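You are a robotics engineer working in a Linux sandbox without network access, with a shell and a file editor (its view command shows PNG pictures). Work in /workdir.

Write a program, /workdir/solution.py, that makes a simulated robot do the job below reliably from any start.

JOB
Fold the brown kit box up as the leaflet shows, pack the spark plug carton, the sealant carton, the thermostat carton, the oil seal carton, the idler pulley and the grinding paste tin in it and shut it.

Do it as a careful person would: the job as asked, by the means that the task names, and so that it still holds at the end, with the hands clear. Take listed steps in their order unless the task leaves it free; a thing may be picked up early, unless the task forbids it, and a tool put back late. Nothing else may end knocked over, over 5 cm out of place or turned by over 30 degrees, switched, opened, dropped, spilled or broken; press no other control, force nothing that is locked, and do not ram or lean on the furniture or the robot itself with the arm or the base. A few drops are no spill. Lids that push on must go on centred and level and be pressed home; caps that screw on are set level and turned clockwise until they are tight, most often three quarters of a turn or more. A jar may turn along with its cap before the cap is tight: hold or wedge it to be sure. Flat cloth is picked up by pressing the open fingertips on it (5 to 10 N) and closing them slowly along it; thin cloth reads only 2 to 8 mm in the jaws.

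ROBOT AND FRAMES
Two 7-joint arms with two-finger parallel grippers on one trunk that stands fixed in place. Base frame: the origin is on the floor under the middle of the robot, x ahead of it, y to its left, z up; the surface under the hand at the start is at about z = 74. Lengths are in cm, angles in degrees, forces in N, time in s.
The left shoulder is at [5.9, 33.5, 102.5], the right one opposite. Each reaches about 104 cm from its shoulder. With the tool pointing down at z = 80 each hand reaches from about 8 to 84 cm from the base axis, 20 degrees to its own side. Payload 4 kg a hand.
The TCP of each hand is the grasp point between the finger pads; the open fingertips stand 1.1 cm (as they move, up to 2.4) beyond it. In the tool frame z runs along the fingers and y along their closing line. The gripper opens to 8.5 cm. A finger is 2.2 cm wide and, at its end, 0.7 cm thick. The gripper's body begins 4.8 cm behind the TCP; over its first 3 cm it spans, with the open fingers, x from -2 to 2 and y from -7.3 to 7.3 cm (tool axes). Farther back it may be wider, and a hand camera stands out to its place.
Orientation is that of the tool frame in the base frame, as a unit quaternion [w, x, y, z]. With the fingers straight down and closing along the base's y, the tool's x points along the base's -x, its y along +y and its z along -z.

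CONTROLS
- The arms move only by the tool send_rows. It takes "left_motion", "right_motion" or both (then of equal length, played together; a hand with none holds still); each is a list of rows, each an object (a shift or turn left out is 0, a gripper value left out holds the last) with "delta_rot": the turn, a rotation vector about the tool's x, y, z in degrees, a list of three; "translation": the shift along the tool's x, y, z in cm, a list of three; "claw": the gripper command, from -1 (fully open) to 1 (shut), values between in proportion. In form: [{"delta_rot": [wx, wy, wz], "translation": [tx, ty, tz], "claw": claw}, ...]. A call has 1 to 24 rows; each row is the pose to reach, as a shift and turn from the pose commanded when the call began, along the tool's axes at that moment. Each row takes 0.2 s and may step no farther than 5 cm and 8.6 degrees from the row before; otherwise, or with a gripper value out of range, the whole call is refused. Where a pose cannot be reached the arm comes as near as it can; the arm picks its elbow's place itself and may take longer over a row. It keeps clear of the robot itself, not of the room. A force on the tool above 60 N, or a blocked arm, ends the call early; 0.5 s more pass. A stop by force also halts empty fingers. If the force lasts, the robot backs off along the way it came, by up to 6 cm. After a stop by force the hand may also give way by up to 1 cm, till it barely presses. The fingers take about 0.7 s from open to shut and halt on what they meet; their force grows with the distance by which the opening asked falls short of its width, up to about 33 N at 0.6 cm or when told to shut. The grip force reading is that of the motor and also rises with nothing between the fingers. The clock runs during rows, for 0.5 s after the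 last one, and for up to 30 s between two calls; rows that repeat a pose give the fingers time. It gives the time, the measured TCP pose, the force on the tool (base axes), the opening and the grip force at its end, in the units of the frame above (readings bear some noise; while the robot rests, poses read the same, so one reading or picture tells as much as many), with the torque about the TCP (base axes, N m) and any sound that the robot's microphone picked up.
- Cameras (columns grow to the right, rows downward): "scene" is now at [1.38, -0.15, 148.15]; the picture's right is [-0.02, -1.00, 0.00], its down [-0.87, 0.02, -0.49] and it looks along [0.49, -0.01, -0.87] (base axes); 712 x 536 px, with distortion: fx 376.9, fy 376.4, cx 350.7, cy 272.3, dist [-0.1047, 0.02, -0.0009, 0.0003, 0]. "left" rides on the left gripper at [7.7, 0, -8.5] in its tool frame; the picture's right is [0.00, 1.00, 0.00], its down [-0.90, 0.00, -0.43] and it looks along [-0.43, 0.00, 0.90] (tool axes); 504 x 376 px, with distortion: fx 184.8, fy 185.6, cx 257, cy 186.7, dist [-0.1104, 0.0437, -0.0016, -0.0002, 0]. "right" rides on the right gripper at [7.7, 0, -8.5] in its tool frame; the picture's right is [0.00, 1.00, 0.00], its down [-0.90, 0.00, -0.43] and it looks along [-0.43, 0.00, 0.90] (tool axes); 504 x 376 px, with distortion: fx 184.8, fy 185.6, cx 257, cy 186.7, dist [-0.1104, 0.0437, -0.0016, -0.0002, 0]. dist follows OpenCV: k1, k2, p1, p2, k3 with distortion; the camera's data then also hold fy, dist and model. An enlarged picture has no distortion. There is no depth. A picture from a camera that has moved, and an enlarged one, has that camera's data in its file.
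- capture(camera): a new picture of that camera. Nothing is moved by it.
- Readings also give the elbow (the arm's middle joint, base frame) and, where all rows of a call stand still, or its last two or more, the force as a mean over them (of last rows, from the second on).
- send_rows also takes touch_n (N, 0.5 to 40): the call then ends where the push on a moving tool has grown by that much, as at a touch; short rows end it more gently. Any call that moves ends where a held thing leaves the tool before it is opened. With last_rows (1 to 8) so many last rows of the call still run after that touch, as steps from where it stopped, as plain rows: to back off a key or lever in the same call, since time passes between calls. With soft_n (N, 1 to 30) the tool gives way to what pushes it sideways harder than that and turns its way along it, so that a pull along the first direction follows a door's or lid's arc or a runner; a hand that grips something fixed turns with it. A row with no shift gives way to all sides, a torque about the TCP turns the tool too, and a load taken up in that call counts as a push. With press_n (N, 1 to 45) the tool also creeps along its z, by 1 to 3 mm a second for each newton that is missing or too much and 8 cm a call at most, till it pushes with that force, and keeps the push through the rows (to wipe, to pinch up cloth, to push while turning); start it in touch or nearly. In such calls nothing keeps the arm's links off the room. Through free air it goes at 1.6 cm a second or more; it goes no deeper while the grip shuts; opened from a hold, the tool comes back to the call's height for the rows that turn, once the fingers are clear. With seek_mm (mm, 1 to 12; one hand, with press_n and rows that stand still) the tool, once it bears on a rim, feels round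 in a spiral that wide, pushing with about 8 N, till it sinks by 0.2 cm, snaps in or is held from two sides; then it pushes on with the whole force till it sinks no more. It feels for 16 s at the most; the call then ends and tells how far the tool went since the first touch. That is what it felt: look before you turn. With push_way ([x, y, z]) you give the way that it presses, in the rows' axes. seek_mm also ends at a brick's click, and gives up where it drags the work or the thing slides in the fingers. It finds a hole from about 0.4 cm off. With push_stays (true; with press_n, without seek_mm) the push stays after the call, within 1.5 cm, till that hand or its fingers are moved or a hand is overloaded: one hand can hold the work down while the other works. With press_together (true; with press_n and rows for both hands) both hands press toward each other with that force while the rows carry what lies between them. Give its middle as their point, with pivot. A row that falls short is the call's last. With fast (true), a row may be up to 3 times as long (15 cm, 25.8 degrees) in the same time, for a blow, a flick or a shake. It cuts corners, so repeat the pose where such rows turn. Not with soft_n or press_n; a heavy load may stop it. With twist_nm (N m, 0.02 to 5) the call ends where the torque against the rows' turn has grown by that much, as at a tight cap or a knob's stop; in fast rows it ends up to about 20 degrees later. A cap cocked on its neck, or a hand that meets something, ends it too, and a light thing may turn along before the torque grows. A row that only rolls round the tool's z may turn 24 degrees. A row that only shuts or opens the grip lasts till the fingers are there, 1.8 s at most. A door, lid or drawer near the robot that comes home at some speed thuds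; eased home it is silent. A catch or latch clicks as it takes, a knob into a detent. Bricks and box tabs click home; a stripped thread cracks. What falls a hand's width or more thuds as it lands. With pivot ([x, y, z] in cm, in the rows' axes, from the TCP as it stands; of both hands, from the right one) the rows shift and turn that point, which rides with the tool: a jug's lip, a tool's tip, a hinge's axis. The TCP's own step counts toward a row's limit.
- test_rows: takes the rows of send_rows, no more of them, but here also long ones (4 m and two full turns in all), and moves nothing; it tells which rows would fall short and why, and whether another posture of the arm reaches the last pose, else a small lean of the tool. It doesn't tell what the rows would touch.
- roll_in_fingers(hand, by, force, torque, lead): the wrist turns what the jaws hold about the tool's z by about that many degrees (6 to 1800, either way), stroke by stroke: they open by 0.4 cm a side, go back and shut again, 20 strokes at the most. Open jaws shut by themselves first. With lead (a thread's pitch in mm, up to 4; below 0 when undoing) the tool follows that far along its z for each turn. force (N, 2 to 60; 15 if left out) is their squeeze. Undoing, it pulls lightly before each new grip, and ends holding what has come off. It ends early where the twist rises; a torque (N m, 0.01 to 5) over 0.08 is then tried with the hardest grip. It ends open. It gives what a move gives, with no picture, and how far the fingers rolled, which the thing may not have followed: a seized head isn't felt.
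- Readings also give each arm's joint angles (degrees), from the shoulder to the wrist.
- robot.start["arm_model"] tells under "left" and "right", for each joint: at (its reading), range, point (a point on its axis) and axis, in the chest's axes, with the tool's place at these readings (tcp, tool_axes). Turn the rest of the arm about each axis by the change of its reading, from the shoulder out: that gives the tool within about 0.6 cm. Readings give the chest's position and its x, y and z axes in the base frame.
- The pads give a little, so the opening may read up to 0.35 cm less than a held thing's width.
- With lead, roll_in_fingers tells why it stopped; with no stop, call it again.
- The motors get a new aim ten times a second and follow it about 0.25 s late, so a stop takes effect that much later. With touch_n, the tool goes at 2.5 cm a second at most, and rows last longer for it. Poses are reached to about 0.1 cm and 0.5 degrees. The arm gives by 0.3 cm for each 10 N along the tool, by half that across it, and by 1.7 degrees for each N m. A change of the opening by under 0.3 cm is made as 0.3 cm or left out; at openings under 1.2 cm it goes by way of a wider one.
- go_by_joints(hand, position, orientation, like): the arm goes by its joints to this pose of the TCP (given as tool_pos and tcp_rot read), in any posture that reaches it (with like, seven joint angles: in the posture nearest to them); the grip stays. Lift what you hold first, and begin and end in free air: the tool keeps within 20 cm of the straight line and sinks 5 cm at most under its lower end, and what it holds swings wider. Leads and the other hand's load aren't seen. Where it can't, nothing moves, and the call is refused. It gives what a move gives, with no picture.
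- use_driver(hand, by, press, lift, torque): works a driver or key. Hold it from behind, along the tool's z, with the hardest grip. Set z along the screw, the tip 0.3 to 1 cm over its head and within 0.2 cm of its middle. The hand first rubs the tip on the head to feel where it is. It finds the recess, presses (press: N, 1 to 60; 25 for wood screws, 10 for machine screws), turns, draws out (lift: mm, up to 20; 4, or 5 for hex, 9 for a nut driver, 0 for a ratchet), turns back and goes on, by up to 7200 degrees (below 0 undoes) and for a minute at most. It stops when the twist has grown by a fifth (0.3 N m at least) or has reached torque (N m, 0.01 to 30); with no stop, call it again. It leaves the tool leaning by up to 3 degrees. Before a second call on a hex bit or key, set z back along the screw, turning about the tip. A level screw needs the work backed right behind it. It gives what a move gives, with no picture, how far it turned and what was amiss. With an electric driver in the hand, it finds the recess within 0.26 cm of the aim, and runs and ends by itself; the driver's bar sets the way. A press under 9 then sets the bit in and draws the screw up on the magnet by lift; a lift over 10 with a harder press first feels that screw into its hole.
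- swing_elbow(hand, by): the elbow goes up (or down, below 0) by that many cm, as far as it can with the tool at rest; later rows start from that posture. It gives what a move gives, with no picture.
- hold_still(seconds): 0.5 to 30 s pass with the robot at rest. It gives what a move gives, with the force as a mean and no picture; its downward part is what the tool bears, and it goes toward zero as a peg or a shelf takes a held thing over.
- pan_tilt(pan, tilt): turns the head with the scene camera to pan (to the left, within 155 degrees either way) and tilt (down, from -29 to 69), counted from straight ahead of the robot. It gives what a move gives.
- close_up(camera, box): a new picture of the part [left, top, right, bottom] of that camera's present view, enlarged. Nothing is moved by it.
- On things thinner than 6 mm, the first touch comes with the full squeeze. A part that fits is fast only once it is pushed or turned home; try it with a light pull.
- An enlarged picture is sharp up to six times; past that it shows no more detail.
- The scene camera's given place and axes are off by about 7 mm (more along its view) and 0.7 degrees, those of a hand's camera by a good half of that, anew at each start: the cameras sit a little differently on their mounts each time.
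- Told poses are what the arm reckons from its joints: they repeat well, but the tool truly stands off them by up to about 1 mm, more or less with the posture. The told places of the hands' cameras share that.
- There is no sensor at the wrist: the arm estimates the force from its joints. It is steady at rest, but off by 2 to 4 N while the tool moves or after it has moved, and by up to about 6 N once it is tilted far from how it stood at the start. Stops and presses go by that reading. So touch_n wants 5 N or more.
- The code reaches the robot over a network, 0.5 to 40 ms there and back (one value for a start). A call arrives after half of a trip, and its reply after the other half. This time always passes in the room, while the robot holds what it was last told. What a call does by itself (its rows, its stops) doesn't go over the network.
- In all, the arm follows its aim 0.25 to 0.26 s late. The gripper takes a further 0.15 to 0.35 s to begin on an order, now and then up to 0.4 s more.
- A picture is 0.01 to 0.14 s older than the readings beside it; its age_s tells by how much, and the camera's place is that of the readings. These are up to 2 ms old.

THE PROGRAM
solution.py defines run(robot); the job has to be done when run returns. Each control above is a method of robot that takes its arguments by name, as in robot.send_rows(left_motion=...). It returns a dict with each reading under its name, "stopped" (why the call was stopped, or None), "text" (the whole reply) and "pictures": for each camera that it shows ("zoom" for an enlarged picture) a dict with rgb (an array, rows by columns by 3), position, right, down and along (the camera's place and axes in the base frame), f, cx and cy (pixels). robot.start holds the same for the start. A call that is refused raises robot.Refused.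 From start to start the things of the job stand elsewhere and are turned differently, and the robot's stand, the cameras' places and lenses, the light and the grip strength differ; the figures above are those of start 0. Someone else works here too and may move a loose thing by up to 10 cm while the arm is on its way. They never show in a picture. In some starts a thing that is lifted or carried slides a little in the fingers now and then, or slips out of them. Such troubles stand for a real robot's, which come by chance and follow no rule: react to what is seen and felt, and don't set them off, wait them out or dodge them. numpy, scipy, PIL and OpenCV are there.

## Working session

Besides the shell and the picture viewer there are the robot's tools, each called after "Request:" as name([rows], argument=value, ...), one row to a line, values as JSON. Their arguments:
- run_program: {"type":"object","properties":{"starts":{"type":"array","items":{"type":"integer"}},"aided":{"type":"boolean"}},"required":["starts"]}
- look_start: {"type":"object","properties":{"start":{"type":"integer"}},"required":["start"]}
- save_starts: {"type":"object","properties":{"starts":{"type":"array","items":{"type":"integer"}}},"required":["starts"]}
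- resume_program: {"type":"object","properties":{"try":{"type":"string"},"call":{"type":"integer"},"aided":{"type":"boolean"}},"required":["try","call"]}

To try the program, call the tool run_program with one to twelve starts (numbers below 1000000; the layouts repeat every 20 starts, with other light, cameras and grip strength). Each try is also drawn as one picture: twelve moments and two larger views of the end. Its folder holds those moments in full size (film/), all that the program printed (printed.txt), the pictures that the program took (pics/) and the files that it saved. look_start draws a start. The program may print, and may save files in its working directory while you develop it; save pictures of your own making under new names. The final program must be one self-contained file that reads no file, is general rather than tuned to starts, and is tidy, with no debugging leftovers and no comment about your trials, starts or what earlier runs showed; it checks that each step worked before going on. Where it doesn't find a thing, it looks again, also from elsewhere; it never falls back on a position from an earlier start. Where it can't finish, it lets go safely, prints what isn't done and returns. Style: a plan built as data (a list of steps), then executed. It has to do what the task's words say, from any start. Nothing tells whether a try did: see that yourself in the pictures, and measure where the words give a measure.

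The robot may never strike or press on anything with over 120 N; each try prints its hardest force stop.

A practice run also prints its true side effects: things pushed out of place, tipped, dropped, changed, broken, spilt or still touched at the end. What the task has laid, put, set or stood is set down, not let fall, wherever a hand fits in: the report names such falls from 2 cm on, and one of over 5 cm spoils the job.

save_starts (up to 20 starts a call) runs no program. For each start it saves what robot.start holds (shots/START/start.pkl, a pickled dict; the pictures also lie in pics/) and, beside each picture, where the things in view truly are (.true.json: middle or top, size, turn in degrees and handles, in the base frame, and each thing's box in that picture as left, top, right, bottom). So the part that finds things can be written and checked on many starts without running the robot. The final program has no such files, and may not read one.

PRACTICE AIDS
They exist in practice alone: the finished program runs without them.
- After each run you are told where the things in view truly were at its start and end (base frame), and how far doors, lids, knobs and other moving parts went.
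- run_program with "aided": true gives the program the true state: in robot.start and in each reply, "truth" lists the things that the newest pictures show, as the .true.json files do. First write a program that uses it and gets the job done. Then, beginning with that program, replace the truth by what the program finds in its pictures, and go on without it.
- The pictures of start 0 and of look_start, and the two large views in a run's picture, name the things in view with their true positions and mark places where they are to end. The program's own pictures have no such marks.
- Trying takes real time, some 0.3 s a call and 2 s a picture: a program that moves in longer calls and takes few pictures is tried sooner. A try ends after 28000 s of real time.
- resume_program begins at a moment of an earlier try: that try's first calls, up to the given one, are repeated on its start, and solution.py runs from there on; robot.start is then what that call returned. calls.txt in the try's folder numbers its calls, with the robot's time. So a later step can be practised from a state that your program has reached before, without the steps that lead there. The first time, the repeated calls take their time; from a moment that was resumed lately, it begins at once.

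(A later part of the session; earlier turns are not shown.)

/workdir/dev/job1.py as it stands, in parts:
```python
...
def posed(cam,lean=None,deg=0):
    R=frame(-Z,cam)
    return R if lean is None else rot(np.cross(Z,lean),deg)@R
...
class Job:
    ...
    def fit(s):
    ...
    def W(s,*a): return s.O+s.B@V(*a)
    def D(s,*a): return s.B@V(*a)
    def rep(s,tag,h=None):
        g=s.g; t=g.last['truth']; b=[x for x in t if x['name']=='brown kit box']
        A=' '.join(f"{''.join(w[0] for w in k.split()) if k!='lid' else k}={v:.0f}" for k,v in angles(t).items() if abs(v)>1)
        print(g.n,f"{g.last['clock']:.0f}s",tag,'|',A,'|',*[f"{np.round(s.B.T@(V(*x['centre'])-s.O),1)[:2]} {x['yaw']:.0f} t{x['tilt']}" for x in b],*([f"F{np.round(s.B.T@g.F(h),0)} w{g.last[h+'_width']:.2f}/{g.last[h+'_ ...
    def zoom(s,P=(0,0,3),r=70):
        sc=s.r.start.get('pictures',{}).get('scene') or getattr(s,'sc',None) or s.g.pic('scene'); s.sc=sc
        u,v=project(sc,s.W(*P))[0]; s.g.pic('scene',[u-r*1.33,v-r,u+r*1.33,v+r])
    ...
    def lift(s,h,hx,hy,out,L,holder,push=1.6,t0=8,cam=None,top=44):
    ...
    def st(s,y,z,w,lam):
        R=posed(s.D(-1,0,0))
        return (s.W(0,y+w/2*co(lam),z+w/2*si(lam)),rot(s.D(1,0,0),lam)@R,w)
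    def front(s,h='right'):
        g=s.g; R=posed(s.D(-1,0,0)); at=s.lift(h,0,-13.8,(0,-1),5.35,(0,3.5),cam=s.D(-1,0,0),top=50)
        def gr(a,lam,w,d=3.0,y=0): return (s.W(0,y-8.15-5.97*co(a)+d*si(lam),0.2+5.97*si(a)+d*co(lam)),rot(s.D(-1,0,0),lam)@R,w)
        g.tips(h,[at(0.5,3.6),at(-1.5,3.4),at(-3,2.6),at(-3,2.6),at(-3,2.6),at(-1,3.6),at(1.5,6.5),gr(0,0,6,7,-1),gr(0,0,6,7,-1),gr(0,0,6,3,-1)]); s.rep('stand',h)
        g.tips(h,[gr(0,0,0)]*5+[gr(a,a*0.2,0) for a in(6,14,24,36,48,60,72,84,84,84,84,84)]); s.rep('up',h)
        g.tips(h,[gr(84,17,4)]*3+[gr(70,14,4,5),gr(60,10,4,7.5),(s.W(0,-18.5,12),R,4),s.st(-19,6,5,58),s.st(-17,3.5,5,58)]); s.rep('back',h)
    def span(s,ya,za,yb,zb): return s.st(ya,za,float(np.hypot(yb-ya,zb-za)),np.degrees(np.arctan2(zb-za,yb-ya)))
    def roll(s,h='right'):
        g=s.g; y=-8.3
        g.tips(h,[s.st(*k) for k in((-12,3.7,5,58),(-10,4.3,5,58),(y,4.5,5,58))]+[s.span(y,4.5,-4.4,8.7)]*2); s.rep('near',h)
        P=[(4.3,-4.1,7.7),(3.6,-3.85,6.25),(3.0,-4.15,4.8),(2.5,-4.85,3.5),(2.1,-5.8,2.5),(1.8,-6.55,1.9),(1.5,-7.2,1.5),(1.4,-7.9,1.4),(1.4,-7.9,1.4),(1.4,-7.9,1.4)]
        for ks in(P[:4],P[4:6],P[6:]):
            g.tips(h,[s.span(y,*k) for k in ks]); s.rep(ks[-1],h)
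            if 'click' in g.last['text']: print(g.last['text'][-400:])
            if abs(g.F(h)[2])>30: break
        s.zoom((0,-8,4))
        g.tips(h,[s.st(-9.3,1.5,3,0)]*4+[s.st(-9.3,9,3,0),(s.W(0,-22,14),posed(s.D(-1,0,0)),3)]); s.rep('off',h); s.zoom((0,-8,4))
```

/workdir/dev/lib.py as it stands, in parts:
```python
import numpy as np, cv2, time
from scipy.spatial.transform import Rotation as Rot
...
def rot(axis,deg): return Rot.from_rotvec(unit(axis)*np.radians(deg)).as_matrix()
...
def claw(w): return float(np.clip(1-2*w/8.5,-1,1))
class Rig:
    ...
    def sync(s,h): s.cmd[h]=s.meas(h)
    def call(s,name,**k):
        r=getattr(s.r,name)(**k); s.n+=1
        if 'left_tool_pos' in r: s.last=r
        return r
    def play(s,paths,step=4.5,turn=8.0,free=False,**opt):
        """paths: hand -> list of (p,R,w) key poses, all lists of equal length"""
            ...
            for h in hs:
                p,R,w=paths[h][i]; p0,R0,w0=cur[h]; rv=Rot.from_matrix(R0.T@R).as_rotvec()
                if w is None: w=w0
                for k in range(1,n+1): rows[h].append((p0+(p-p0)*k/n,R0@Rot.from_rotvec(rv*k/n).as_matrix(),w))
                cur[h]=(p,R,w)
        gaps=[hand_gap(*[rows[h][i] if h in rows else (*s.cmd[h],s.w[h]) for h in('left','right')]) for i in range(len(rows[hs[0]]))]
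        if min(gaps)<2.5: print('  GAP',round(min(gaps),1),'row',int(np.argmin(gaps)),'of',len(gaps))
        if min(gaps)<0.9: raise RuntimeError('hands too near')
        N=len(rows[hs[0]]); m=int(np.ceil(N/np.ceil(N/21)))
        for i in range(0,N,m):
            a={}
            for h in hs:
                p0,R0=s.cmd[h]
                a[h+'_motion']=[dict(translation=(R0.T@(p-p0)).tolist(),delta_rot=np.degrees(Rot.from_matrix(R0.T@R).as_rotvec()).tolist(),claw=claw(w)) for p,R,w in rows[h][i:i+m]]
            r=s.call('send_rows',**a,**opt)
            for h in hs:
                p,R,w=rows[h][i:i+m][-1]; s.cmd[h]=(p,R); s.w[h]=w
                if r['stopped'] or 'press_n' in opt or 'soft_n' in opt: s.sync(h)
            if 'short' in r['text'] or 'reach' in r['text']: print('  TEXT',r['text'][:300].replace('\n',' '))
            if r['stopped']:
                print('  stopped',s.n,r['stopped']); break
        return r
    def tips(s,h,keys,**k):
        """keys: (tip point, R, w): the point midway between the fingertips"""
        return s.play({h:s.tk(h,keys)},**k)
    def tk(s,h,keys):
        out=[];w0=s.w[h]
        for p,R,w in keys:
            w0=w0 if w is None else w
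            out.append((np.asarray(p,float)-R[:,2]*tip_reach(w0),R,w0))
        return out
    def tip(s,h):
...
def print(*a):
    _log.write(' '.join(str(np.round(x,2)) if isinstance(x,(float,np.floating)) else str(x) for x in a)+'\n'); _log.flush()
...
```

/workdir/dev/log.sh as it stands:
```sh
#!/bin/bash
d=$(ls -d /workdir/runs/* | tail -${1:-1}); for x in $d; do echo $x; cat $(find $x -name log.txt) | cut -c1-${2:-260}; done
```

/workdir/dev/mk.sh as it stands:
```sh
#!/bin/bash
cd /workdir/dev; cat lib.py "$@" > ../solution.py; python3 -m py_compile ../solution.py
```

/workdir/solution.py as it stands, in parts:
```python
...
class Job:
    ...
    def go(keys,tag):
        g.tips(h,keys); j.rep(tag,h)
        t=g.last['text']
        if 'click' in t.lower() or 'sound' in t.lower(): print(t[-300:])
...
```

View /workdir/pics/t.png

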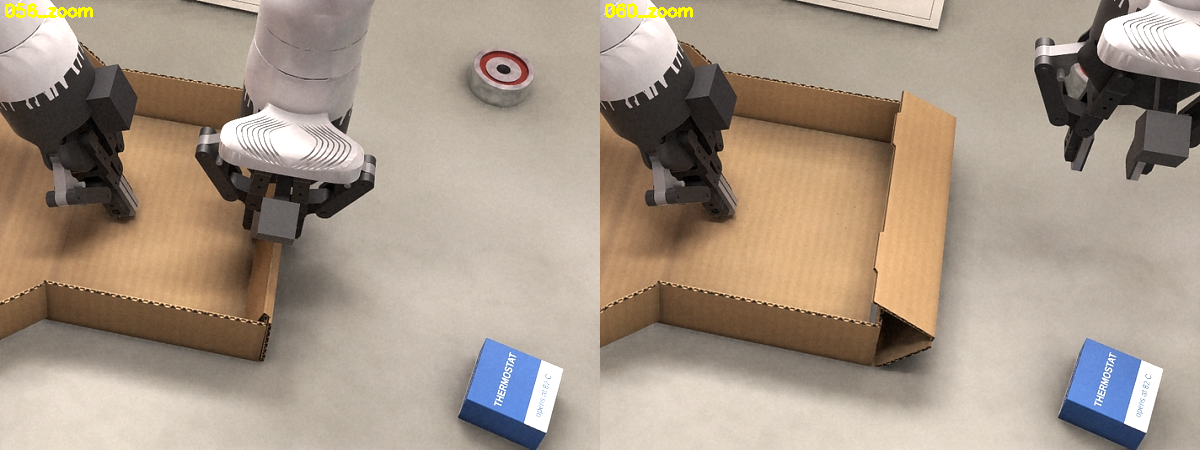

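View /workdir/runs/043_start8/film.png

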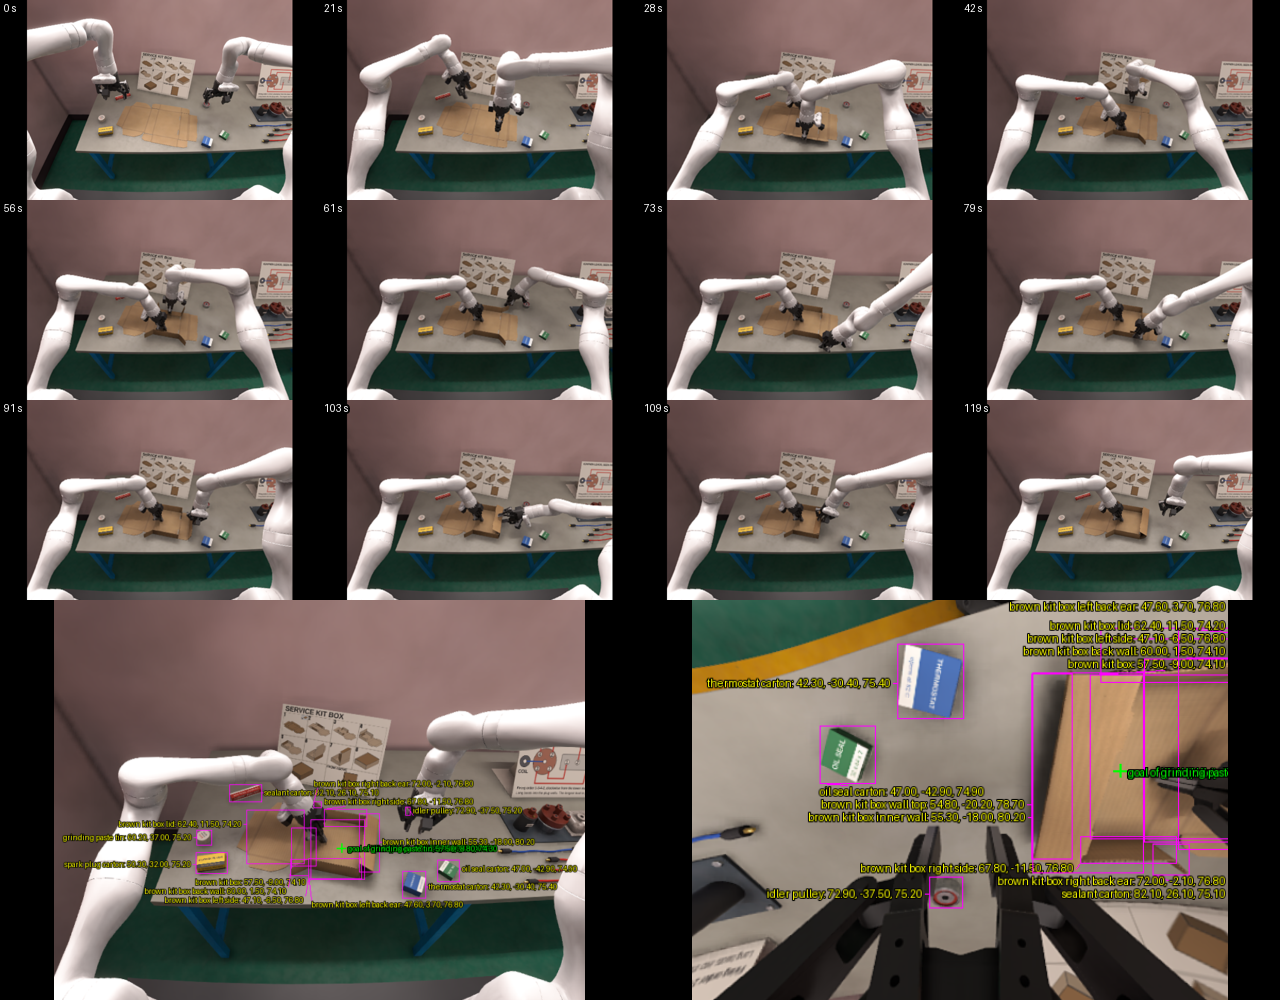

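```bash
cd /workdir/dev; python3 - <<'E'
s=open('job1.py').read()
s=s.replace("""        R=posed(s.D(-1,0,0))
        return""","""        R=posed(s.D(1,0,0))
        return""").replace("g=s.g; R=posed(s.D(-1,0,0)); at=s.lift(h,0,-13.8,(0,-1),5.35,(0,3.5),cam=s.D(-1,0,0),top=50)","g=s.g; R=posed(s.D(1,0,0)); at=s.lift(h,0,-13.8,(0,-1),5.35,(0,3.5),cam=s.D(1,0,0),top=50)")
i=s.index("    def roll(")
s=s[:i]+'''    def go(s,h,keys,tag,**k):
        g=s.g; o='left' if h=='right' else 'right'; keep=g.cmd[o]
        for n in range(3):
            r=g.tips(h,keys,**k)
            if 'click' in r['text'].lower() or 'sound' in r['text'].lower(): print('   SOUND',r['text'][-200:].replace('\\n',' '))
            if not r['stopped'] or 'held thing' not in r['stopped']: break
            g.sync(o); g.play({o:[(*keep,None)]}); keys=keys[-1:]*2
        s.rep(tag,h); return r
    def roll(s,h='right'):
        g=s.g; y=-8.3; R=posed(s.D(1,0,0))
        s.go(h,[s.st(*k) for k in((-12,3.7,5,58),(-10,4.3,5,58),(y,4.5,5,58))]+[s.st(y,4.5,w,58) for w in(4.5,4,3.5,3.2,3.2)],'near')
        s.go(h,[s.st(y,*k) for k in((4.3,2.8,45),(4.0,2.4,30),(3.6,2.1,15),(3.0,1.9,0),(2.0,1.7,0),(1.5,1.7,0))],'rolled')
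        def at(t,z,w,x=-2): return (s.W(x*t/45,-8.3+max(w,0.93)/2,z),rot(s.D(0,-1,0),t)@R,w)
        s.go(h,[at(t,1.5+1.3*t/45,1.7) for t in(15,30,45)]+[at(45,2.8,1.3)]*3,'tilt')
        for z in(2.0,1.2,0.4):
            s.go(h,[at(45,z,1.3)]*2,z)
        s.zoom((0,-8,4))
        s.go(h,[at(45,0.4,0)]*6,'sq')
        s.go(h,[at(45,0.4,3)]*4,'open')
        s.go(h,[at(45,3,3),at(20,8,3),(s.W(0,-22,14),R,3)],'off'); s.zoom((0,-8,4))
'''
open('job1.py','w').write(s)
E
cat > e14.py <<'E'
def run(robot):
    j=Job(robot); g=j.g; g.w['right']=4.2
    j.front(); j.fit(); j.roll()
E
./mk.sh job1.py e14.py; python3 fake.py 8 2>&1|grep -i -e gap -e error
```

```text
(no output)
```

Request:
resume_program(try="041_start8", call=22, aided=true)

```text
start 8: the program ran to its end; ended at 121 s after 22 calls; force stops 0; side effects: kit box is still touched; picture: runs/044_start8/film.png
truly, at the start (base frame, cm): brown kit box middle [57.3, -7.8, 74.1], turned -12.0 degrees; spark plug carton middle [50.3, 32.0, 75.2], turned -80.0 degrees; brown kit box inside top [57.3, -7.6, 74.3], turned -12.0 degrees; sealant carton middle [82.1, 26.1, 75.1], turned 116.0 degrees; thermostat carton middle [42.3, -30.4, 75.4], turned -28.0 degrees; oil seal carton middle [47.0, -42.9, 74.9], turned 136.0 degrees; idler pulley middle [72.9, -37.5, 75.2], turned 147.0 degrees; grinding paste tin middle [60.2, 37.0, 75.2], turned -136.0 degrees; brown kit box inner wall middle [53.8, -24.1, 74.1], turned to -0.0 degrees (shut 90.0, open 0.0); brown kit box wall top middle [54.4, -21.3, 74.1], turned to -0.0 degrees (shut 90.0, open 0.0); brown kit box front wall middle [55.0, -18.4, 74.1], turned to -0.0 degrees (shut 90.0, open 0.0); brown kit box right front ear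 middle [68.1, -21.1, 74.1], turned to -0.0 degrees (shut 90.0, open 0.0); brown kit box left lid wing middle [49.8, 15.8, 74.1], turned to 0.0 degrees (shut 90.0, open 0.0); brown kit box left front ear middle [42.0, -15.5, 74.1], turned to -0.0 degrees (shut 90.0, open 0.0); brown kit box lid middle [61.7, 12.9, 74.1], turned to 0.0 degrees (shut 90.0, open 0.0); brown kit box lid flap middle [63.8, 22.5, 74.1], turned to 0.0 degrees (shut 90.0, open 0.0)
truly, at the end (base frame, cm): brown kit box middle [56.9, -7.8, 74.1], turned -14.0 degrees; spark plug carton middle [50.3, 32.0, 75.2], turned -80.0 degrees; brown kit box inside top [56.9, -7.6, 74.3], turned -14.0 degrees; sealant carton middle [82.1, 26.1, 75.1], turned 116.0 degrees; thermostat carton middle [42.3, -30.4, 75.4], turned -28.0 degrees; oil seal carton middle [47.0, -42.9, 74.9], turned 136.0 degrees; idler pulley middle [72.9, -37.5, 75.2], turned 147.0 degrees; grinding paste tin middle [60.2, 37.0, 75.2], turned -136.0 degrees; brown kit box back wall middle [59.4, 2.8, 74.2], turned to 0.0 degrees (shut 90.0, open 0.0); brown kit box right side middle [67.3, -10.3, 76.8], turned to 89.1 degrees (shut 90.0, open 0.0); brown kit box left side middle [46.5, -5.2, 76.8], turned to 89.0 degrees (shut 90.0, open 0.0); brown kit box right back ear middle [71.4, -0.9, 76.8], turned to -39.0 degrees (shut 90.0, open 0.0); brown kit box inner wall middle [54.7, -16.5, 80.0], turned to 70.4 degrees (shut 90.0, open 0.0); brown kit box left back ear middle [47.0, 5.0, 76.8], turned to -40.7 degrees (shut 90.0, open 0.0); brown kit box right front ear middle [62.5, -17.3, 76.8], turned to 87.0 degrees (shut 90.0, open 0.0); brown kit box front wall middle [54.5, -17.3, 76.3], turned to 52.1 degrees (shut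 90.0, open 0.0)
truly, parts that move: brown kit box inner wall turns from 90 (shut) to 0 (open) degrees: -0 at the start, -0 to 126.1 on the way, 70.4 at the end; brown kit box wall top turns from 90 (shut) to 0 (open) degrees: -0 at the start, -0 to 70.8 on the way, 70.8 at the end; brown kit box front wall turns from 90 (shut) to 0 (open) degrees: -0 at the start, -0.1 to 90.6 on the way, 52.1 at the end; brown kit box right front ear turns from 90 (shut) to 0 (open) degrees: -0 at the start, -75.6 to 157.2 on the way, 87 at the end; brown kit box left lid wing turns from 90 (shut) to 0 (open) degrees: 0 at the start, 0 to 0 on the way, 0 at the end; brown kit box left front ear turns from 90 (shut) to 0 (open) degrees: -0 at the start, -77.4 to 158.2 on the way, 90.1 at the end; brown kit box lid turns from 90 (shut) to 0 (open) degrees: 0 at the start, -0.1 to 0 on the way, -0.1 at the end; brown kit box lid flap turns from 90 (shut) to 0 (open) degrees: 0 at the start, 0 to 0 on the way, 0 at the end
```

```bash
cd /workdir; dev/log.sh; python3 dev/show.py c2 w600
```

```text
/workdir/runs/044_start8
2 89s up | iw=43 wt=15 rs=89 ls=86 rfe=87 lfe=87 | [0.1 0.4] -13 t0 F[ -1. -12.   9.] w0.00/26 tip[  0.1 -17.    4.4]
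3 91s arc | iw=58 wt=15 fw=2 rs=89 ls=86 lfe=87 rfe=87 | [0.2 0.5] -13 t0 F[-0. -6.  1.] w0.00/27 tip[ -0.  -16.3   3.2]
4 94s stand | iw=65 wt=4 lfe=87 rfe=87 rs=89 ls=86 | [0.2 0.5] -13 t0 F[ 1. -1.  2.] w6.05/0 tip[ -0.  -15.    3.2]
5 98s up | iw=27 wt=1 fw=80 lfe=88 rfe=89 rs=88 ls=86 | [0.2 0.3] -13 t0 F[-0. -5. -4.] w0.29/28 tip[-0.  -8.   8.9]
6 102s back | iw=52 wt=4 fw=39 rs=88 ls=86 lfe=87 rfe=87 | [0.2 0.3] -13 t0 F[-1. -0.  1.] w4.99/0 tip[ -0.  -15.7   5.5]
7 104s near | wt=4 iw=64 fw=88 lfe=89 rfe=89 rs=88 ls=86 | [0. 0.] -13 t0 F[-1. -3.  2.] w3.20/1 tip[ 0.  -7.5  5.9]
  stopped 8 stopped in row 6 (right hand): the held thing left the tool; the commanded pose is now the measured one
10 108s rolled | iw=126 wt=38 fw=90 rfe=90 lfe=90 ls=87 rs=88 | [-0.   0.1] -13 t0 F[ 0.  1. 12.] w1.79/7 tip[ 0.1 -7.2  2.1]
  stopped 11 stopped in row 4 (right hand): the held thing left the tool; the commanded pose is now the measured one
13 112s tilt | iw=122 fw=90 wt=48 lfe=90 bw=2 rfe=90 rs=88 ls=88 | [-1.2 -0.4] -18 t2 F[ 2. -4. -3.] w1.54/5 tip[-1.9 -7.7  2.8]
14 113s 2.0 | iw=123 fw=90 wt=49 lfe=90 rfe=90 rs=88 ls=88 | [-1.2 -0.3] -18 t0 F[ 1. -4.  2.] w1.57/6 tip[-1.9 -7.7  2.1]
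15 114s 1.2 | iw=122 fw=90 wt=50 lfe=90 rfe=90 rs=89 ls=88 | [-1.2 -0.2] -18 t0 F[ 0. -4.  9.] w1.54/5 tip[-1.9 -7.7  1.7]
16 115s 0.4 | iw=121 fw=90 wt=52 lfe=90 rfe=90 rs=89 ls=88 | [-1.2 -0.2] -18 t0 F[-2. -6. 23.] w1.54/6 tip[-1.9 -7.7  1.6]
19 118s sq | iw=121 fw=90 wt=59 lfe=90 rfe=90 rs=89 ls=88 | [-1.4  0.1] -16 t0 F[-2. -3. 21.] w0.96/33 tip[-1.9 -7.7  1.5]
20 119s open | fw=91 iw=94 wt=71 lfe=90 rfe=91 rs=89 ls=88 | [-1.4  0.6] -15 t0 F[ 1. -9. 19.] w3.04/0 tip[-1.9 -6.9  1.4]
21 121s off | rs=89 ls=89 rbe=-39 iw=70 lbe=-41 rfe=87 fw=52 | [-1.1 -0.1] -14 t0 F[-1. -1.  0.] w3.04/0 tip[  0.  -22.   14.1]
/workdir/runs/044_start8 2
```

View /workdir/pics/t.png

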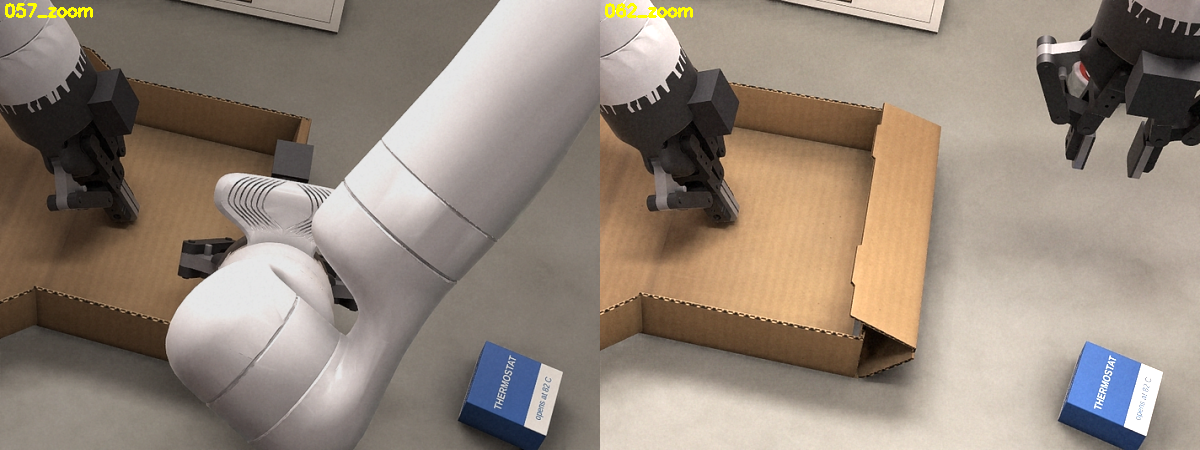

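```bash
cd /workdir/dev; python3 - <<'E'
s=open('lib.py').read()
a=s.index("        N=len(rows[hs[0]]); m=")
b=s.index("    def tips(")
s=s[:a]+'''        N=len(rows[hs[0]]); m=int(np.ceil(N/np.ceil(N/21)))
        for i in range(0,N,m):
            a={}
            for h in hs:
                p0,R0=s.cmd[h]
                a[h+'_motion']=[dict(translation=(R0.T@(p-p0)).tolist(),delta_rot=np.degrees(Rot.from_matrix(R0.T@R).as_rotvec()).tolist(),claw=claw(w)) for p,R,w in rows[h][i:i+m]]
            idle={h:(*s.cmd[h],s.w[h]) for h in('left','right') if h not in hs}
            r=s.call('send_rows',**a,**opt)
            for h in hs:
                p,R,w=rows[h][i:i+m][-1]; s.cmd[h]=(p,R); s.w[h]=w
                if 'press_n' in opt or 'soft_n' in opt: s.sync(h)
            if 'short' in r['text'] or 'reach' in r['text']: print('  TEXT',r['text'][:300].replace('\\n',' '))
            if 'click' in r['text'] or 'thud' in r['text']: print('  SOUND',[l for l in r['text'].split('\\n') if 'click' in l or 'thud' in l])
            if r['stopped']:
                print('  stopped',s.n,r['stopped'][:70]); s.sync('left'); s.sync('right')
                if 'held thing' not in r['stopped']: break
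                k=min(N-1,i+int(re.search(r'row (\\d+)',r['stopped']).group(1))-1)
                rest={h:rows[h][k:] for h in hs}; rest.update({h:[idle[h]]*(N-k) for h in idle})
                return s.play(rest,step,turn,**opt)
        return r
'''+s[b:]
s=s.replace("import numpy as np, cv2, time","import numpy as np, cv2, time, re")
open('lib.py','w').write(s)
s=open('job1.py').read()
i=s.index("    def go(")
s=s[:i]+'''    def go(s,h,keys,tag,**k):
        r=s.g.tips(h,keys,**k); s.rep(tag,h); return r
    def roll(s,h='right'):
        g=s.g; y=-8.3; R=posed(s.D(1,0,0)); x=-2; T=50
        def st(*k): p,R,w=s.st(*k); return p+s.D(x,0,0),R,w
        s.go(h,[st(*k) for k in((-12,3.7,5,58),(-10,4.3,5,58),(y,4.5,5,58))]+[st(y,4.5,w,58) for w in(4.5,4,3.5,3.2,3.2)],'near')
        s.go(h,[st(y,*k) for k in((4.3,2.8,45),(4.0,2.4,30),(3.6,2.1,15),(3.0,2.1,0),(2.0,2.1,0),(1.5,2.1,0))],'rolled')
        def at(t,z,w): return (s.W(x,-8.3+max(w,0.93)/2,z),rot(s.D(0,-1,0),t)@R,w)
        s.go(h,[at(t,1.5+1.2*t/T,2.1) for t in(15,30,T)],'tilt')
        for z in(2.0,1.0,0.0):
            s.go(h,[at(T,z,2.1)]*2,z)
        s.zoom((0,-8,4))
        s.go(h,[at(T,0,1.5)]*4,'sq1')
        s.go(h,[at(T,0,0)]*6,'sq')
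        s.go(h,[at(T,0,2)]*4,'open')
        s.go(h,[at(T,3,3),at(20,8,3),(s.W(0,-22,14),R,3)],'off'); s.zoom((0,-8,4))
'''
open('job1.py','w').write(s)
E
cat > e14.py <<'E'
def run(robot):
    j=Job(robot); g=j.g; g.w['right']=5
    j.roll()
E
./mk.sh job1.py e14.py; python3 fake.py 8 2>&1|grep -i -e gap -e error; sed -n 22,30p ../runs/044_start8/calls.txt
```

```text
22 80.7 s send_rows
23 84.6 s send_rows
24 88.7 s send_rows
25 91.3 s send_rows
26 93.8 s send_rows
27 97.8 s send_rows
28 101.7 s send_rows
29 104.0 s send_rows
30 106.0 s send_rows
```

Request:
resume_program(try="044_start8", call=28, aided=true)

```text
start 8: the program ran to its end; ended at 122 s after 14 calls; force stops 0; side effects: kit box is still touched; picture: runs/045_start8/film.png
truly, at the start (base frame, cm): brown kit box middle [57.3, -7.8, 74.1], turned -12.0 degrees; spark plug carton middle [50.3, 32.0, 75.2], turned -80.0 degrees; brown kit box inside top [57.3, -7.6, 74.3], turned -12.0 degrees; sealant carton middle [82.1, 26.1, 75.1], turned 116.0 degrees; thermostat carton middle [42.3, -30.4, 75.4], turned -28.0 degrees; oil seal carton middle [47.0, -42.9, 74.9], turned 136.0 degrees; idler pulley middle [72.9, -37.5, 75.2], turned 147.0 degrees; grinding paste tin middle [60.2, 37.0, 75.2], turned -136.0 degrees; brown kit box inner wall middle [53.8, -24.1, 74.1], turned to -0.0 degrees (shut 90.0, open 0.0); brown kit box wall top middle [54.4, -21.3, 74.1], turned to -0.0 degrees (shut 90.0, open 0.0); brown kit box front wall middle [55.0, -18.4, 74.1], turned to -0.0 degrees (shut 90.0, open 0.0); brown kit box right front ear middle [68.1, -21.1, 74.1], turned to -0.0 degrees (shut 90.0, open 0.0); brown kit box left lid wing middle [49.8, 15.8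, 74.1], turned to 0.0 degrees (shut 90.0, open 0.0); brown kit box left front ear middle [42.0, -15.5, 74.1], turned to -0.0 degrees (shut 90.0, open 0.0); brown kit box lid middle [61.7, 12.9, 74.1], turned to 0.0 degrees (shut 90.0, open 0.0); brown kit box lid flap middle [63.8, 22.5, 74.1], turned to 0.0 degrees (shut 90.0, open 0.0)
truly, at the end (base frame, cm): brown kit box middle [58.0, -8.1, 74.1], turned -12.0 degrees; spark plug carton middle [50.3, 32.0, 75.2], turned -80.0 degrees; brown kit box inside top [58.0, -7.9, 74.3], turned -12.0 degrees; sealant carton middle [82.1, 26.1, 75.1], turned 116.0 degrees; thermostat carton middle [42.3, -30.4, 75.4], turned -28.0 degrees; oil seal carton middle [47.0, -42.9, 74.9], turned 136.0 degrees; idler pulley middle [72.9, -37.5, 75.2], turned 147.0 degrees; grinding paste tin middle [60.2, 37.0, 75.2], turned -136.0 degrees; brown kit box back wall middle [60.3, 2.5, 74.2], turned to 0.1 degrees (shut 90.0, open 0.0); brown kit box right side middle [68.5, -10.4, 76.8], turned to 88.6 degrees (shut 90.0, open 0.0); brown kit box left side middle [47.5, -5.8, 76.8], turned to 88.5 degrees (shut 90.0, open 0.0); brown kit box right back ear middle [72.4, -1.0, 76.8], turned to -39.0 degrees (shut 90.0, open 0.0); brown kit box left back ear middle [47.8, 4.4, 76.7], turned to -40.9 degrees (shut 90.0, open 0.0); brown kit box inner wall middle [56.1, -16.9, 79.9], turned to 73.0 degrees (shut 90.0, open 0.0); brown kit box front wall middle [55.9, -17.7, 76.3], turned to 52.1 degrees (shut 90.0, open 0.0); brown kit box right front ear middle [63.9, -17.6, 76.9], turned to 87.0 degrees (shut 90.0, open 0.0)
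truly, parts that move: brown kit box inner wall turns from 90 (shut) to 0 (open) degrees: -0 at the start, -0 to 129.1 on the way, 73 at the end; brown kit box wall top turns from 90 (shut) to 0 (open) degrees: -0 at the start, -0 to 68.9 on the way, 68.9 at the end; brown kit box front wall turns from 90 (shut) to 0 (open) degrees: -0 at the start, -0.1 to 90.6 on the way, 52.1 at the end; brown kit box right front ear turns from 90 (shut) to 0 (open) degrees: -0 at the start, -0 to 91 on the way, 87 at the end; brown kit box left lid wing turns from 90 (shut) to 0 (open) degrees: 0 at the start, 0 to 0 on the way, 0 at the end; brown kit box left front ear turns from 90 (shut) to 0 (open) degrees: -0 at the start, -0 to 90.2 on the way, 87.4 at the end; brown kit box lid turns from 90 (shut) to 0 (open) degrees: 0 at the start, 0 to 0 on the way, 0 at the end; brown kit box lid flap turns from 90 (shut) to 0 (open) degrees: 0 at the start, 0 to 0 on the way, 0 at the end
```

```bash
cd /workdir; dev/log.sh; python3 dev/show.py c2 w600
```

```text
/workdir/runs/045_start8
1 104s near | wt=4 iw=65 fw=88 lfe=89 rfe=90 rs=88 ls=86 rbe=-39 | [0. 0.] -13 t0 F[-1. -3.  3.] w3.23/0 tip[-2.  -7.5  5.9]
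  stopped 2 stopped in row 8 (right hand): the held thing left the tool; the comma
3 108s rolled | iw=127 wt=30 fw=90 lfe=90 rfe=90 ls=87 rs=88 rbe=-39 | [0. 0.] -13 t0 F[ 1. -0. 10.] w2.21/5 tip[-1.8 -7.1  2.1]
4 111s tilt | iw=125 lfe=90 fw=90 wt=34 ls=87 rfe=90 rs=88 rbe=-39 | [ 0.  -0.1] -13 t0 F[ 1. -1. -0.] w2.24/5 tip[-2.  -7.3  2.7]
5 112s 2.0 | iw=126 lfe=90 fw=90 wt=35 ls=87 rfe=90 rs=88 rbe=-39 | [ 0.  -0.1] -13 t0 F[-2. -4. 10.] w2.21/5 tip[-1.9 -7.3  2.4]
6 113s 1.0 | iw=125 lfe=90 fw=90 wt=36 ls=87 rfe=90 rs=88 rbe=-39 | [ 0.  -0.1] -13 t0 F[-3. -8. 27.] w2.24/5 tip[-2.  -7.3  2.2]
7 114s 0.0 | iw=124 lfe=90 fw=90 wt=37 ls=87 rfe=90 rs=88 rbe=-39 | [ 0.  -0.1] -13 t0 F[ -6. -10.  46.] w2.27/6 tip[-2.  -7.3  2.1]
10 116s sq1 | iw=126 lfe=90 fw=90 wt=38 ls=87 rfe=90 rs=88 rbe=-39 | [ 0.  -0.1] -13 t0 F[-5. -5. 44.] w2.05/16 tip[-2.  -7.4  2.1]
11 118s sq | iw=122 lfe=90 fw=91 wt=57 ls=88 rfe=90 rs=89 rbe=-39 | [ 0.  -0.1] -13 t0 F[-3. -8. 42.] w0.93/31 tip[-2.  -7.9  2. ]
12 119s open | lfe=90 iw=108 fw=91 wt=69 ls=88 rfe=91 rs=89 rbe=-39 | [0. 0.] -13 t0 F[ -4. -13.  40.] w1.98/0 tip[-2.  -7.6  1.8]
13 122s off | rs=89 ls=88 rbe=-39 lbe=-41 iw=73 fw=52 rfe=87 lfe=87 | [ 0.  -0.1] -12 t0 F[-1.  1. -1.] w3.01/0 tip[ -0. -22.  14.]
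/workdir/runs/045_start8 2
```

View /workdir/pics/t.png

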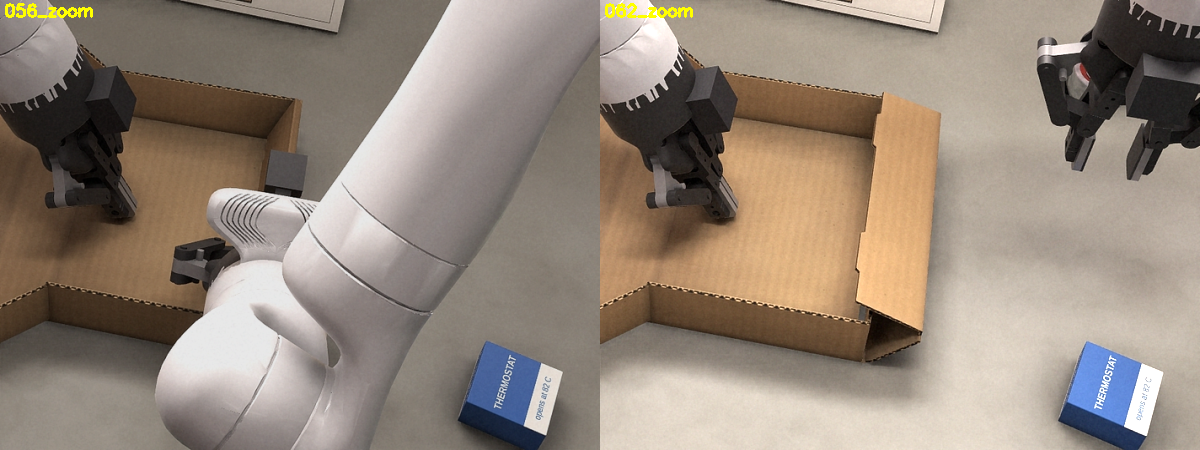

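```bash
cd /workdir/dev; tail -8 ../runs/045_start8/calls.txt
cat > e14.py <<'E'
def run(robot):
    s=j=Job(robot); g=j.g; g.w['right']=2; h='right'; R=posed(s.D(1,0,0)); x=-2; T=50
    def at(t,z,w,dy=0): return (s.W(x,-8.3+max(w,0.93)/2+dy,z),rot(s.D(0,-1,0),t)@R,w)
    g.cmd[h]=g.tk(h,[at(T,0,2)])[0][:2]
    s.go(h,[at(T,0,0)]*6,'sq')
    s.go(h,[at(T,0,1.5)]*5,'open')
    s.go(h,[at(T,0,0)]*6,'sq')
    s.go(h,[at(T,0,1.5)]*5,'open')
    s.zoom((0,-8,4),50)
    s.go(h,[at(T,3,3),at(20,8,3),(s.W(0,-22,14),R,3)],'off'); s.zoom((0,-8,4))
E
./mk.sh job1.py e14.py
```

```text
35 113.7 s send_rows
36 113.8 s capture
37 113.8 s close_up
38 115.7 s send_rows
39 117.9 s send_rows
40 119.2 s send_rows
41 121.7 s send_rows
42 121.7 s close_up
```

Request:
resume_program(try="045_start8", call=40, aided=true)

```text
start 8: the program ran to its end; ended at 128 s after 8 calls; force stops 0; side effects: kit box is still touched; picture: runs/046_start8/film.png
truly, at the start (base frame, cm): brown kit box middle [57.3, -7.8, 74.1], turned -12.0 degrees; spark plug carton middle [50.3, 32.0, 75.2], turned -80.0 degrees; brown kit box inside top [57.3, -7.6, 74.3], turned -12.0 degrees; sealant carton middle [82.1, 26.1, 75.1], turned 116.0 degrees; thermostat carton middle [42.3, -30.4, 75.4], turned -28.0 degrees; oil seal carton middle [47.0, -42.9, 74.9], turned 136.0 degrees; idler pulley middle [72.9, -37.5, 75.2], turned 147.0 degrees; grinding paste tin middle [60.2, 37.0, 75.2], turned -136.0 degrees; brown kit box inner wall middle [53.8, -24.1, 74.1], turned to -0.0 degrees (shut 90.0, open 0.0); brown kit box wall top middle [54.4, -21.3, 74.1], turned to -0.0 degrees (shut 90.0, open 0.0); brown kit box front wall middle [55.0, -18.4, 74.1], turned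 to -0.0 degrees (shut 90.0, open 0.0); brown kit box right front ear middle [68.1, -21.1, 74.1], turned to -0.0 degrees (shut 90.0, open 0.0); brown kit box left lid wing middle [49.8, 15.8, 74.1], turned to 0.0 degrees (shut 90.0, open 0.0); brown kit box left front ear middle [42.0, -15.5, 74.1], turned to -0.0 degrees (shut 90.0, open 0.0); brown kit box lid middle [61.7, 12.9, 74.1], turned to 0.0 degrees (shut 90.0, open 0.0); brown kit box lid flap middle [63.8, 22.5, 74.1], turned to 0.0 degrees (shut 90.0, open 0.0)
truly, at the end (base frame, cm): brown kit box middle [57.9, -7.6, 74.1], turned -12.0 degrees; spark plug carton middle [50.3, 32.0, 75.2], turned -80.0 degrees; brown kit box inside top [58.0, -7.5, 74.3], turned -12.0 degrees; sealant carton middle [82.1, 26.1, 75.1], turned 116.0 degrees; thermostat carton middle [42.3, -30.4, 75.4], turned -28.0 degrees; oil seal carton middle [47.0, -42.9, 74.9], turned 136.0 degrees; idler pulley middle [72.9, -37.5, 75.2], turned 147.0 degrees; grinding paste tin middle [60.2, 37.0, 75.2], turned -136.0 degrees; brown kit box back wall middle [60.3, 2.9, 74.2], turned to 0.0 degrees (shut 90.0, open 0.0); brown kit box right side middle [68.4, -9.9, 76.8], turned to 89.1 degrees (shut 90.0, open 0.0); brown kit box left side middle [47.5, -5.3, 76.8], turned to 89.1 degrees (shut 90.0, open 0.0); brown kit box inner wall middle [56.3, -14.9, 76.9], turned to 92.9 degrees (shut 90.0, open 0.0); brown kit box wall top middle [56.2, -15.3, 79.5], turned to 86.3 degrees (shut 90.0, open 0.0); brown kit box front wall middle [56.2, -15.6, 76.8], turned to 89.5 degrees (shut 90.0, open 0.0); brown kit box right back ear middle [72.3, -0.5, 76.8], turned to -39.0 degrees (shut 90.0, open 0.0); brown kit box left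 back ear middle [47.8, 4.9, 76.8], turned to -40.9 degrees (shut 90.0, open 0.0)
truly, parts that move: brown kit box inner wall turns from 90 (shut) to 0 (open) degrees: -0 at the start, -0 to 129.1 on the way, 92.9 at the end; brown kit box wall top turns from 90 (shut) to 0 (open) degrees: -0 at the start, -0 to 86.9 on the way, 86.3 at the end; brown kit box front wall turns from 90 (shut) to 0 (open) degrees: -0 at the start, -0 to 90.6 on the way, 89.5 at the end; brown kit box right front ear turns from 90 (shut) to 0 (open) degrees: -0 at the start, -0 to 91 on the way, 90.7 at the end; brown kit box left lid wing turns from 90 (shut) to 0 (open) degrees: 0 at the start, 0 to 0 on the way, 0 at the end; brown kit box left front ear turns from 90 (shut) to 0 (open) degrees: -0 at the start, -0 to 90.7 on the way, 90.7 at the end; brown kit box lid turns from 90 (shut) to 0 (open) degrees: 0 at the start, 0 to 0 on the way, 0 at the end; brown kit box lid flap turns from 90 (shut) to 0 (open) degrees: 0 at the start, 0 to 0 on the way, 0 at the end
```

```bash
cd /workdir; dev/log.sh; python3 dev/show.py c2 w600
```

```text
/workdir/runs/046_start8
1 121s sq | lfe=90 iw=110 fw=90 wt=70 ls=88 rfe=90 rs=89 | [0. 0.] -12 t0 F[-3. -7. 39.] w0.99/32 tip[-2.  -7.8  1.7]
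  SOUND ['heard: click, click']
2 122s open | lfe=90 iw=95 fw=90 wt=84 ls=89 rfe=90 rs=89 | [-0.   0.1] -12 t0 F[-3. -7. 35.] w1.47/0 tip[-2.  -7.5  1.6]
3 124s sq | lfe=90 iw=94 fw=90 wt=86 ls=89 rs=89 rfe=90 | [-0.1  0.2] -12 t0 F[-0. -6. 38.] w0.99/32 tip[-2.  -7.7  1.6]
4 126s open | lfe=91 iw=92 fw=91 wt=87 ls=89 rs=89 rfe=91 | [-0.1  0.2] -12 t0 F[-1. -8. 34.] w1.47/0 tip[-2.  -7.5  1.6]
7 128s off | rs=89 ls=89 iw=93 wt=86 fw=90 rbe=-39 lbe=-41 | [-0.2  0.4] -12 t0 F[-0. -0.  1.] w2.94/0 tip[ -0.2 -22.1  14. ]
/workdir/runs/046_start8 2
```

View /workdir/pics/t.png

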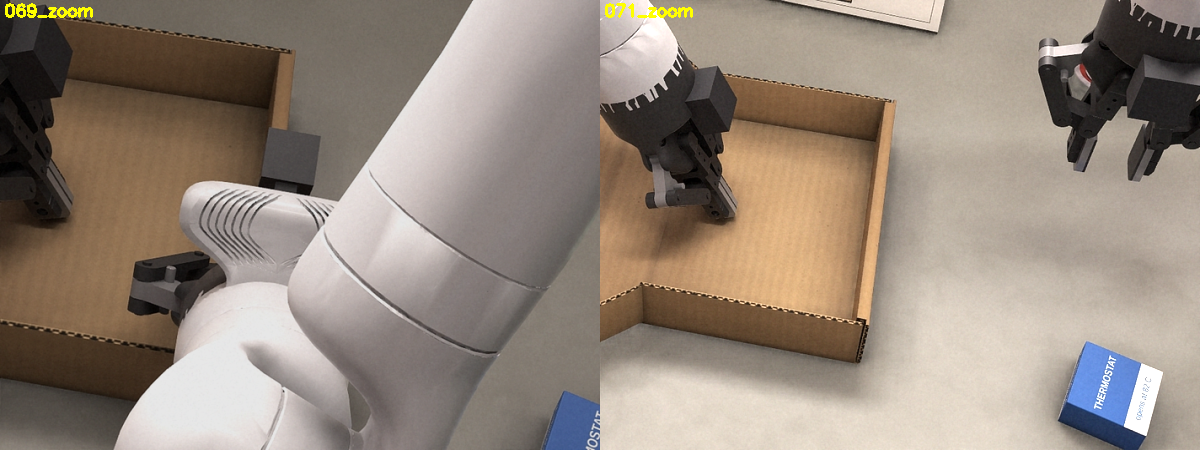

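```bash
cd /workdir; cat dev/tops.py; python3 - <<'E'
import json,pickle
for n in range(20):
    t=json.load(open(f'shots/{n}/pics/000_scene.true.json'))['things']; s=pickle.load(open(f'shots/{n}/start.pkl','rb'))
    b=[x for x in t if x['name']=='brown kit box'][0]
    print(n,b['centre'][:2],b['yaw'],s['head pan, tilt'],[round(v) for v in s['left_tool_pos']],[round(v) for v in s['right_tool_pos']],' '.join(f"{x['name'][:3]}({x['centre'][0]:.0f},{x['centre'][1]:.0f})" for x in t if 'box' not in x['name']))
E
```

```text
import pickle,json,numpy as np,cv2
exec(open('lib.py').read().split("_log=open")[0])
ims=[]
S=3.0
for n in range(20):
    st=pickle.load(open(f'/workdir/shots/{n}/start.pkl','rb')); c=st['pictures']['scene']
    c={k:(np.array(v) if isinstance(v,list) else v) for k,v in c.items()}
    xs=np.arange(105,15,-1/S); ys=np.arange(65,-65,-1/S)
    P=np.stack([*np.meshgrid(xs,ys,indexing='ij'),np.full((len(xs),len(ys)),74.)],-1)
    uv=project(c,P.reshape(-1,3)).reshape(len(xs),len(ys),2).astype(np.float32)
    im=cv2.remap(np.ascontiguousarray(c['rgb'][...,::-1]),uv[...,0],uv[...,1],cv2.INTER_LINEAR)
    im=cv2.convertScaleAbs(im,alpha=min(1.8,220/np.percentile(im,95)))
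    for x in range(20,105,20): cv2.line(im,(0,int((105-x)*S)),(8,int((105-x)*S)),(0,255,255),1); cv2.putText(im,str(x),(9,int((105-x)*S)+4),0,0.35,(0,255,255),1)
    cv2.line(im,(int(65*S),260),(int(65*S),270),(0,255,255),1)
    cv2.putText(im,str(n),(360,20),0,0.7,(0,0,255),2)
    ims.append(im)
cv2.imwrite('/workdir/pics/tops.png',np.vstack([np.hstack(ims[i:i+4]) for i in range(0,20,4)]))
0 [44.8, -8.1] -21.0 [-1.2, 60.7] [51, 18, 100] [50, -21, 104] spa(36,32) sea(56,39) the(63,-30) oil(33,-38) idl(51,-38) gri(43,41)
1 [43.4, -9.0] 34.0 [-6.7, 55.4] [44, 14, 105] [50, -34, 98] spa(35,27) sea(60,20) the(42,-51) oil(57,-34) idl(71,-41) gri(44,32)
2 [43.5, -12.9] 6.0 [-6.4, 68.8] [52, 17, 97] [45, -31, 105] spa(32,34) sea(49,34) the(49,-40) oil(38,-44) idl(59,-38) gri(42,25) lea(73,4)
3 [55.3, -21.7] 28.0 [-8.1, 54.3] [45, 8, 106] [48, -40, 103] spa(51,21) sea(50,32) the(57,-49) oil(69,-42) idl(64,-58) gri(65,28)
4 [52.6, -18.4] -24.0 [-20.0, 50.8] [46, 6, 102] [51, -46, 105] spa(41,31) sea(68,25) the(37,-37) oil(37,-50) idl(57,-42) gri(42,8)
5 [50.0, -20.9] -12.0 [-13.1, 58.4] [46, 4, 100] [45, -31, 107] spa(65,24) sea(55,24) the(56,-52) oil(44,-49) idl(69,-47) gri(45,22)
6 [56.6, -18.3] 8.0 [-18.9, 42.8] [57, 8, 97] [31, -74, 97] spa(79,15) sea(68,21) the(55,-50) oil(54,-60) idl(82,-51) gri(49,22) sho(47,-84)
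7 [55.9, 3.7] 34.0 [8.5, 53.3] [50, 22, 105] [52, -16, 100] spa(61,42) sea(47,44) the(50,-29) oil(78,-24) idl(72,-32) gri(62,33)
8 [57.3, -7.8] -12.0 [-0.3, 45.4] [51, 20, 105] [54, -32, 98] spa(50,32) sea(82,26) the(42,-30) oil(47,-43) idl(73,-38) gri(60,37)
9 [58.5, -17.3] 14.0 [-9.2, 50.7] [46, 4, 99] [45, -31, 107] spa(51,21) sea(71,21) the(37,-42) oil(47,-50) idl(62,-46) gri(50,31)
10 [44.5, -7.0] 7.0 [-1.6, 58.4] [52, 17, 102] [47, -27, 102] spa(35,30) sea(60,32) the(39,-41) oil(47,-36) idl(60,-36) gri(40,40)
11 [55.6, -14.3] 16.0 [-3.7, 54.4] [53, 14, 97] [45, -30, 103] spa(46,27) sea(73,21) the(41,-46) oil(55,-52) idl(38,-35) gri(57,38)
12 [46.7, -7.9] 18.0 [8.0, 64.6] [49, 24, 98] [49, -23, 106] spa(67,41) sea(40,31) the(61,-35) oil(35,-35) idl(28,-22) gri(47,41)
13 [54.2, -9.8] -16.0 [-10.1, 60.0] [52, 16, 104] [48, -36, 100] spa(34,20) sea(70,27) the(46,-52) oil(47,-33) idl(61,-55) gri(47,30)
14 [51.3, -8.8] 0.0 [-2.5, 52.0] [53, 14, 103] [56, -39, 99] spa(46,29) sea(78,14) the(52,-35) oil(50,-45) idl(72,-52) gri(74,28)
15 [54.8, -5.9] 4.0 [-6.1, 44.8] [52, 15, 97] [51, -32, 100] spa(83,25) sea(65,35) the(86,-37) oil(78,-49) idl(63,-38) gri(50,37)
16 [64.0, -15.6] 5.0 [-5.2, 52.9] [53, 11, 100] [45, -31, 108] spa(50,26) sea(64,25) the(54,-54) oil(51,-42) idl(66,-44) gri(50,38)
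17 [57.2, -3.2] -17.0 [3.7, 56.6] [51, 20, 104] [51, -18, 99] spa(58,34) sea(54,45) the(54,-34) oil(72,-26) idl(81,-28) gri(66,47)
18 [59.2, -15.2] 3.0 [-15.0, 49.1] [46, 6, 101] [46, -30, 106] spa(67,23) sea(78,19) the(58,-60) oil(59,-45) idl(82,-49) gri(57,26)
19 [54.2, -25.7] 7.0 [-10.9, 53.8] [38, 1, 98] [42, -44, 108] spa(72,24) sea(58,17) the(70,-54) oil(47,-56) idl(59,-53) gri(48,26)
```

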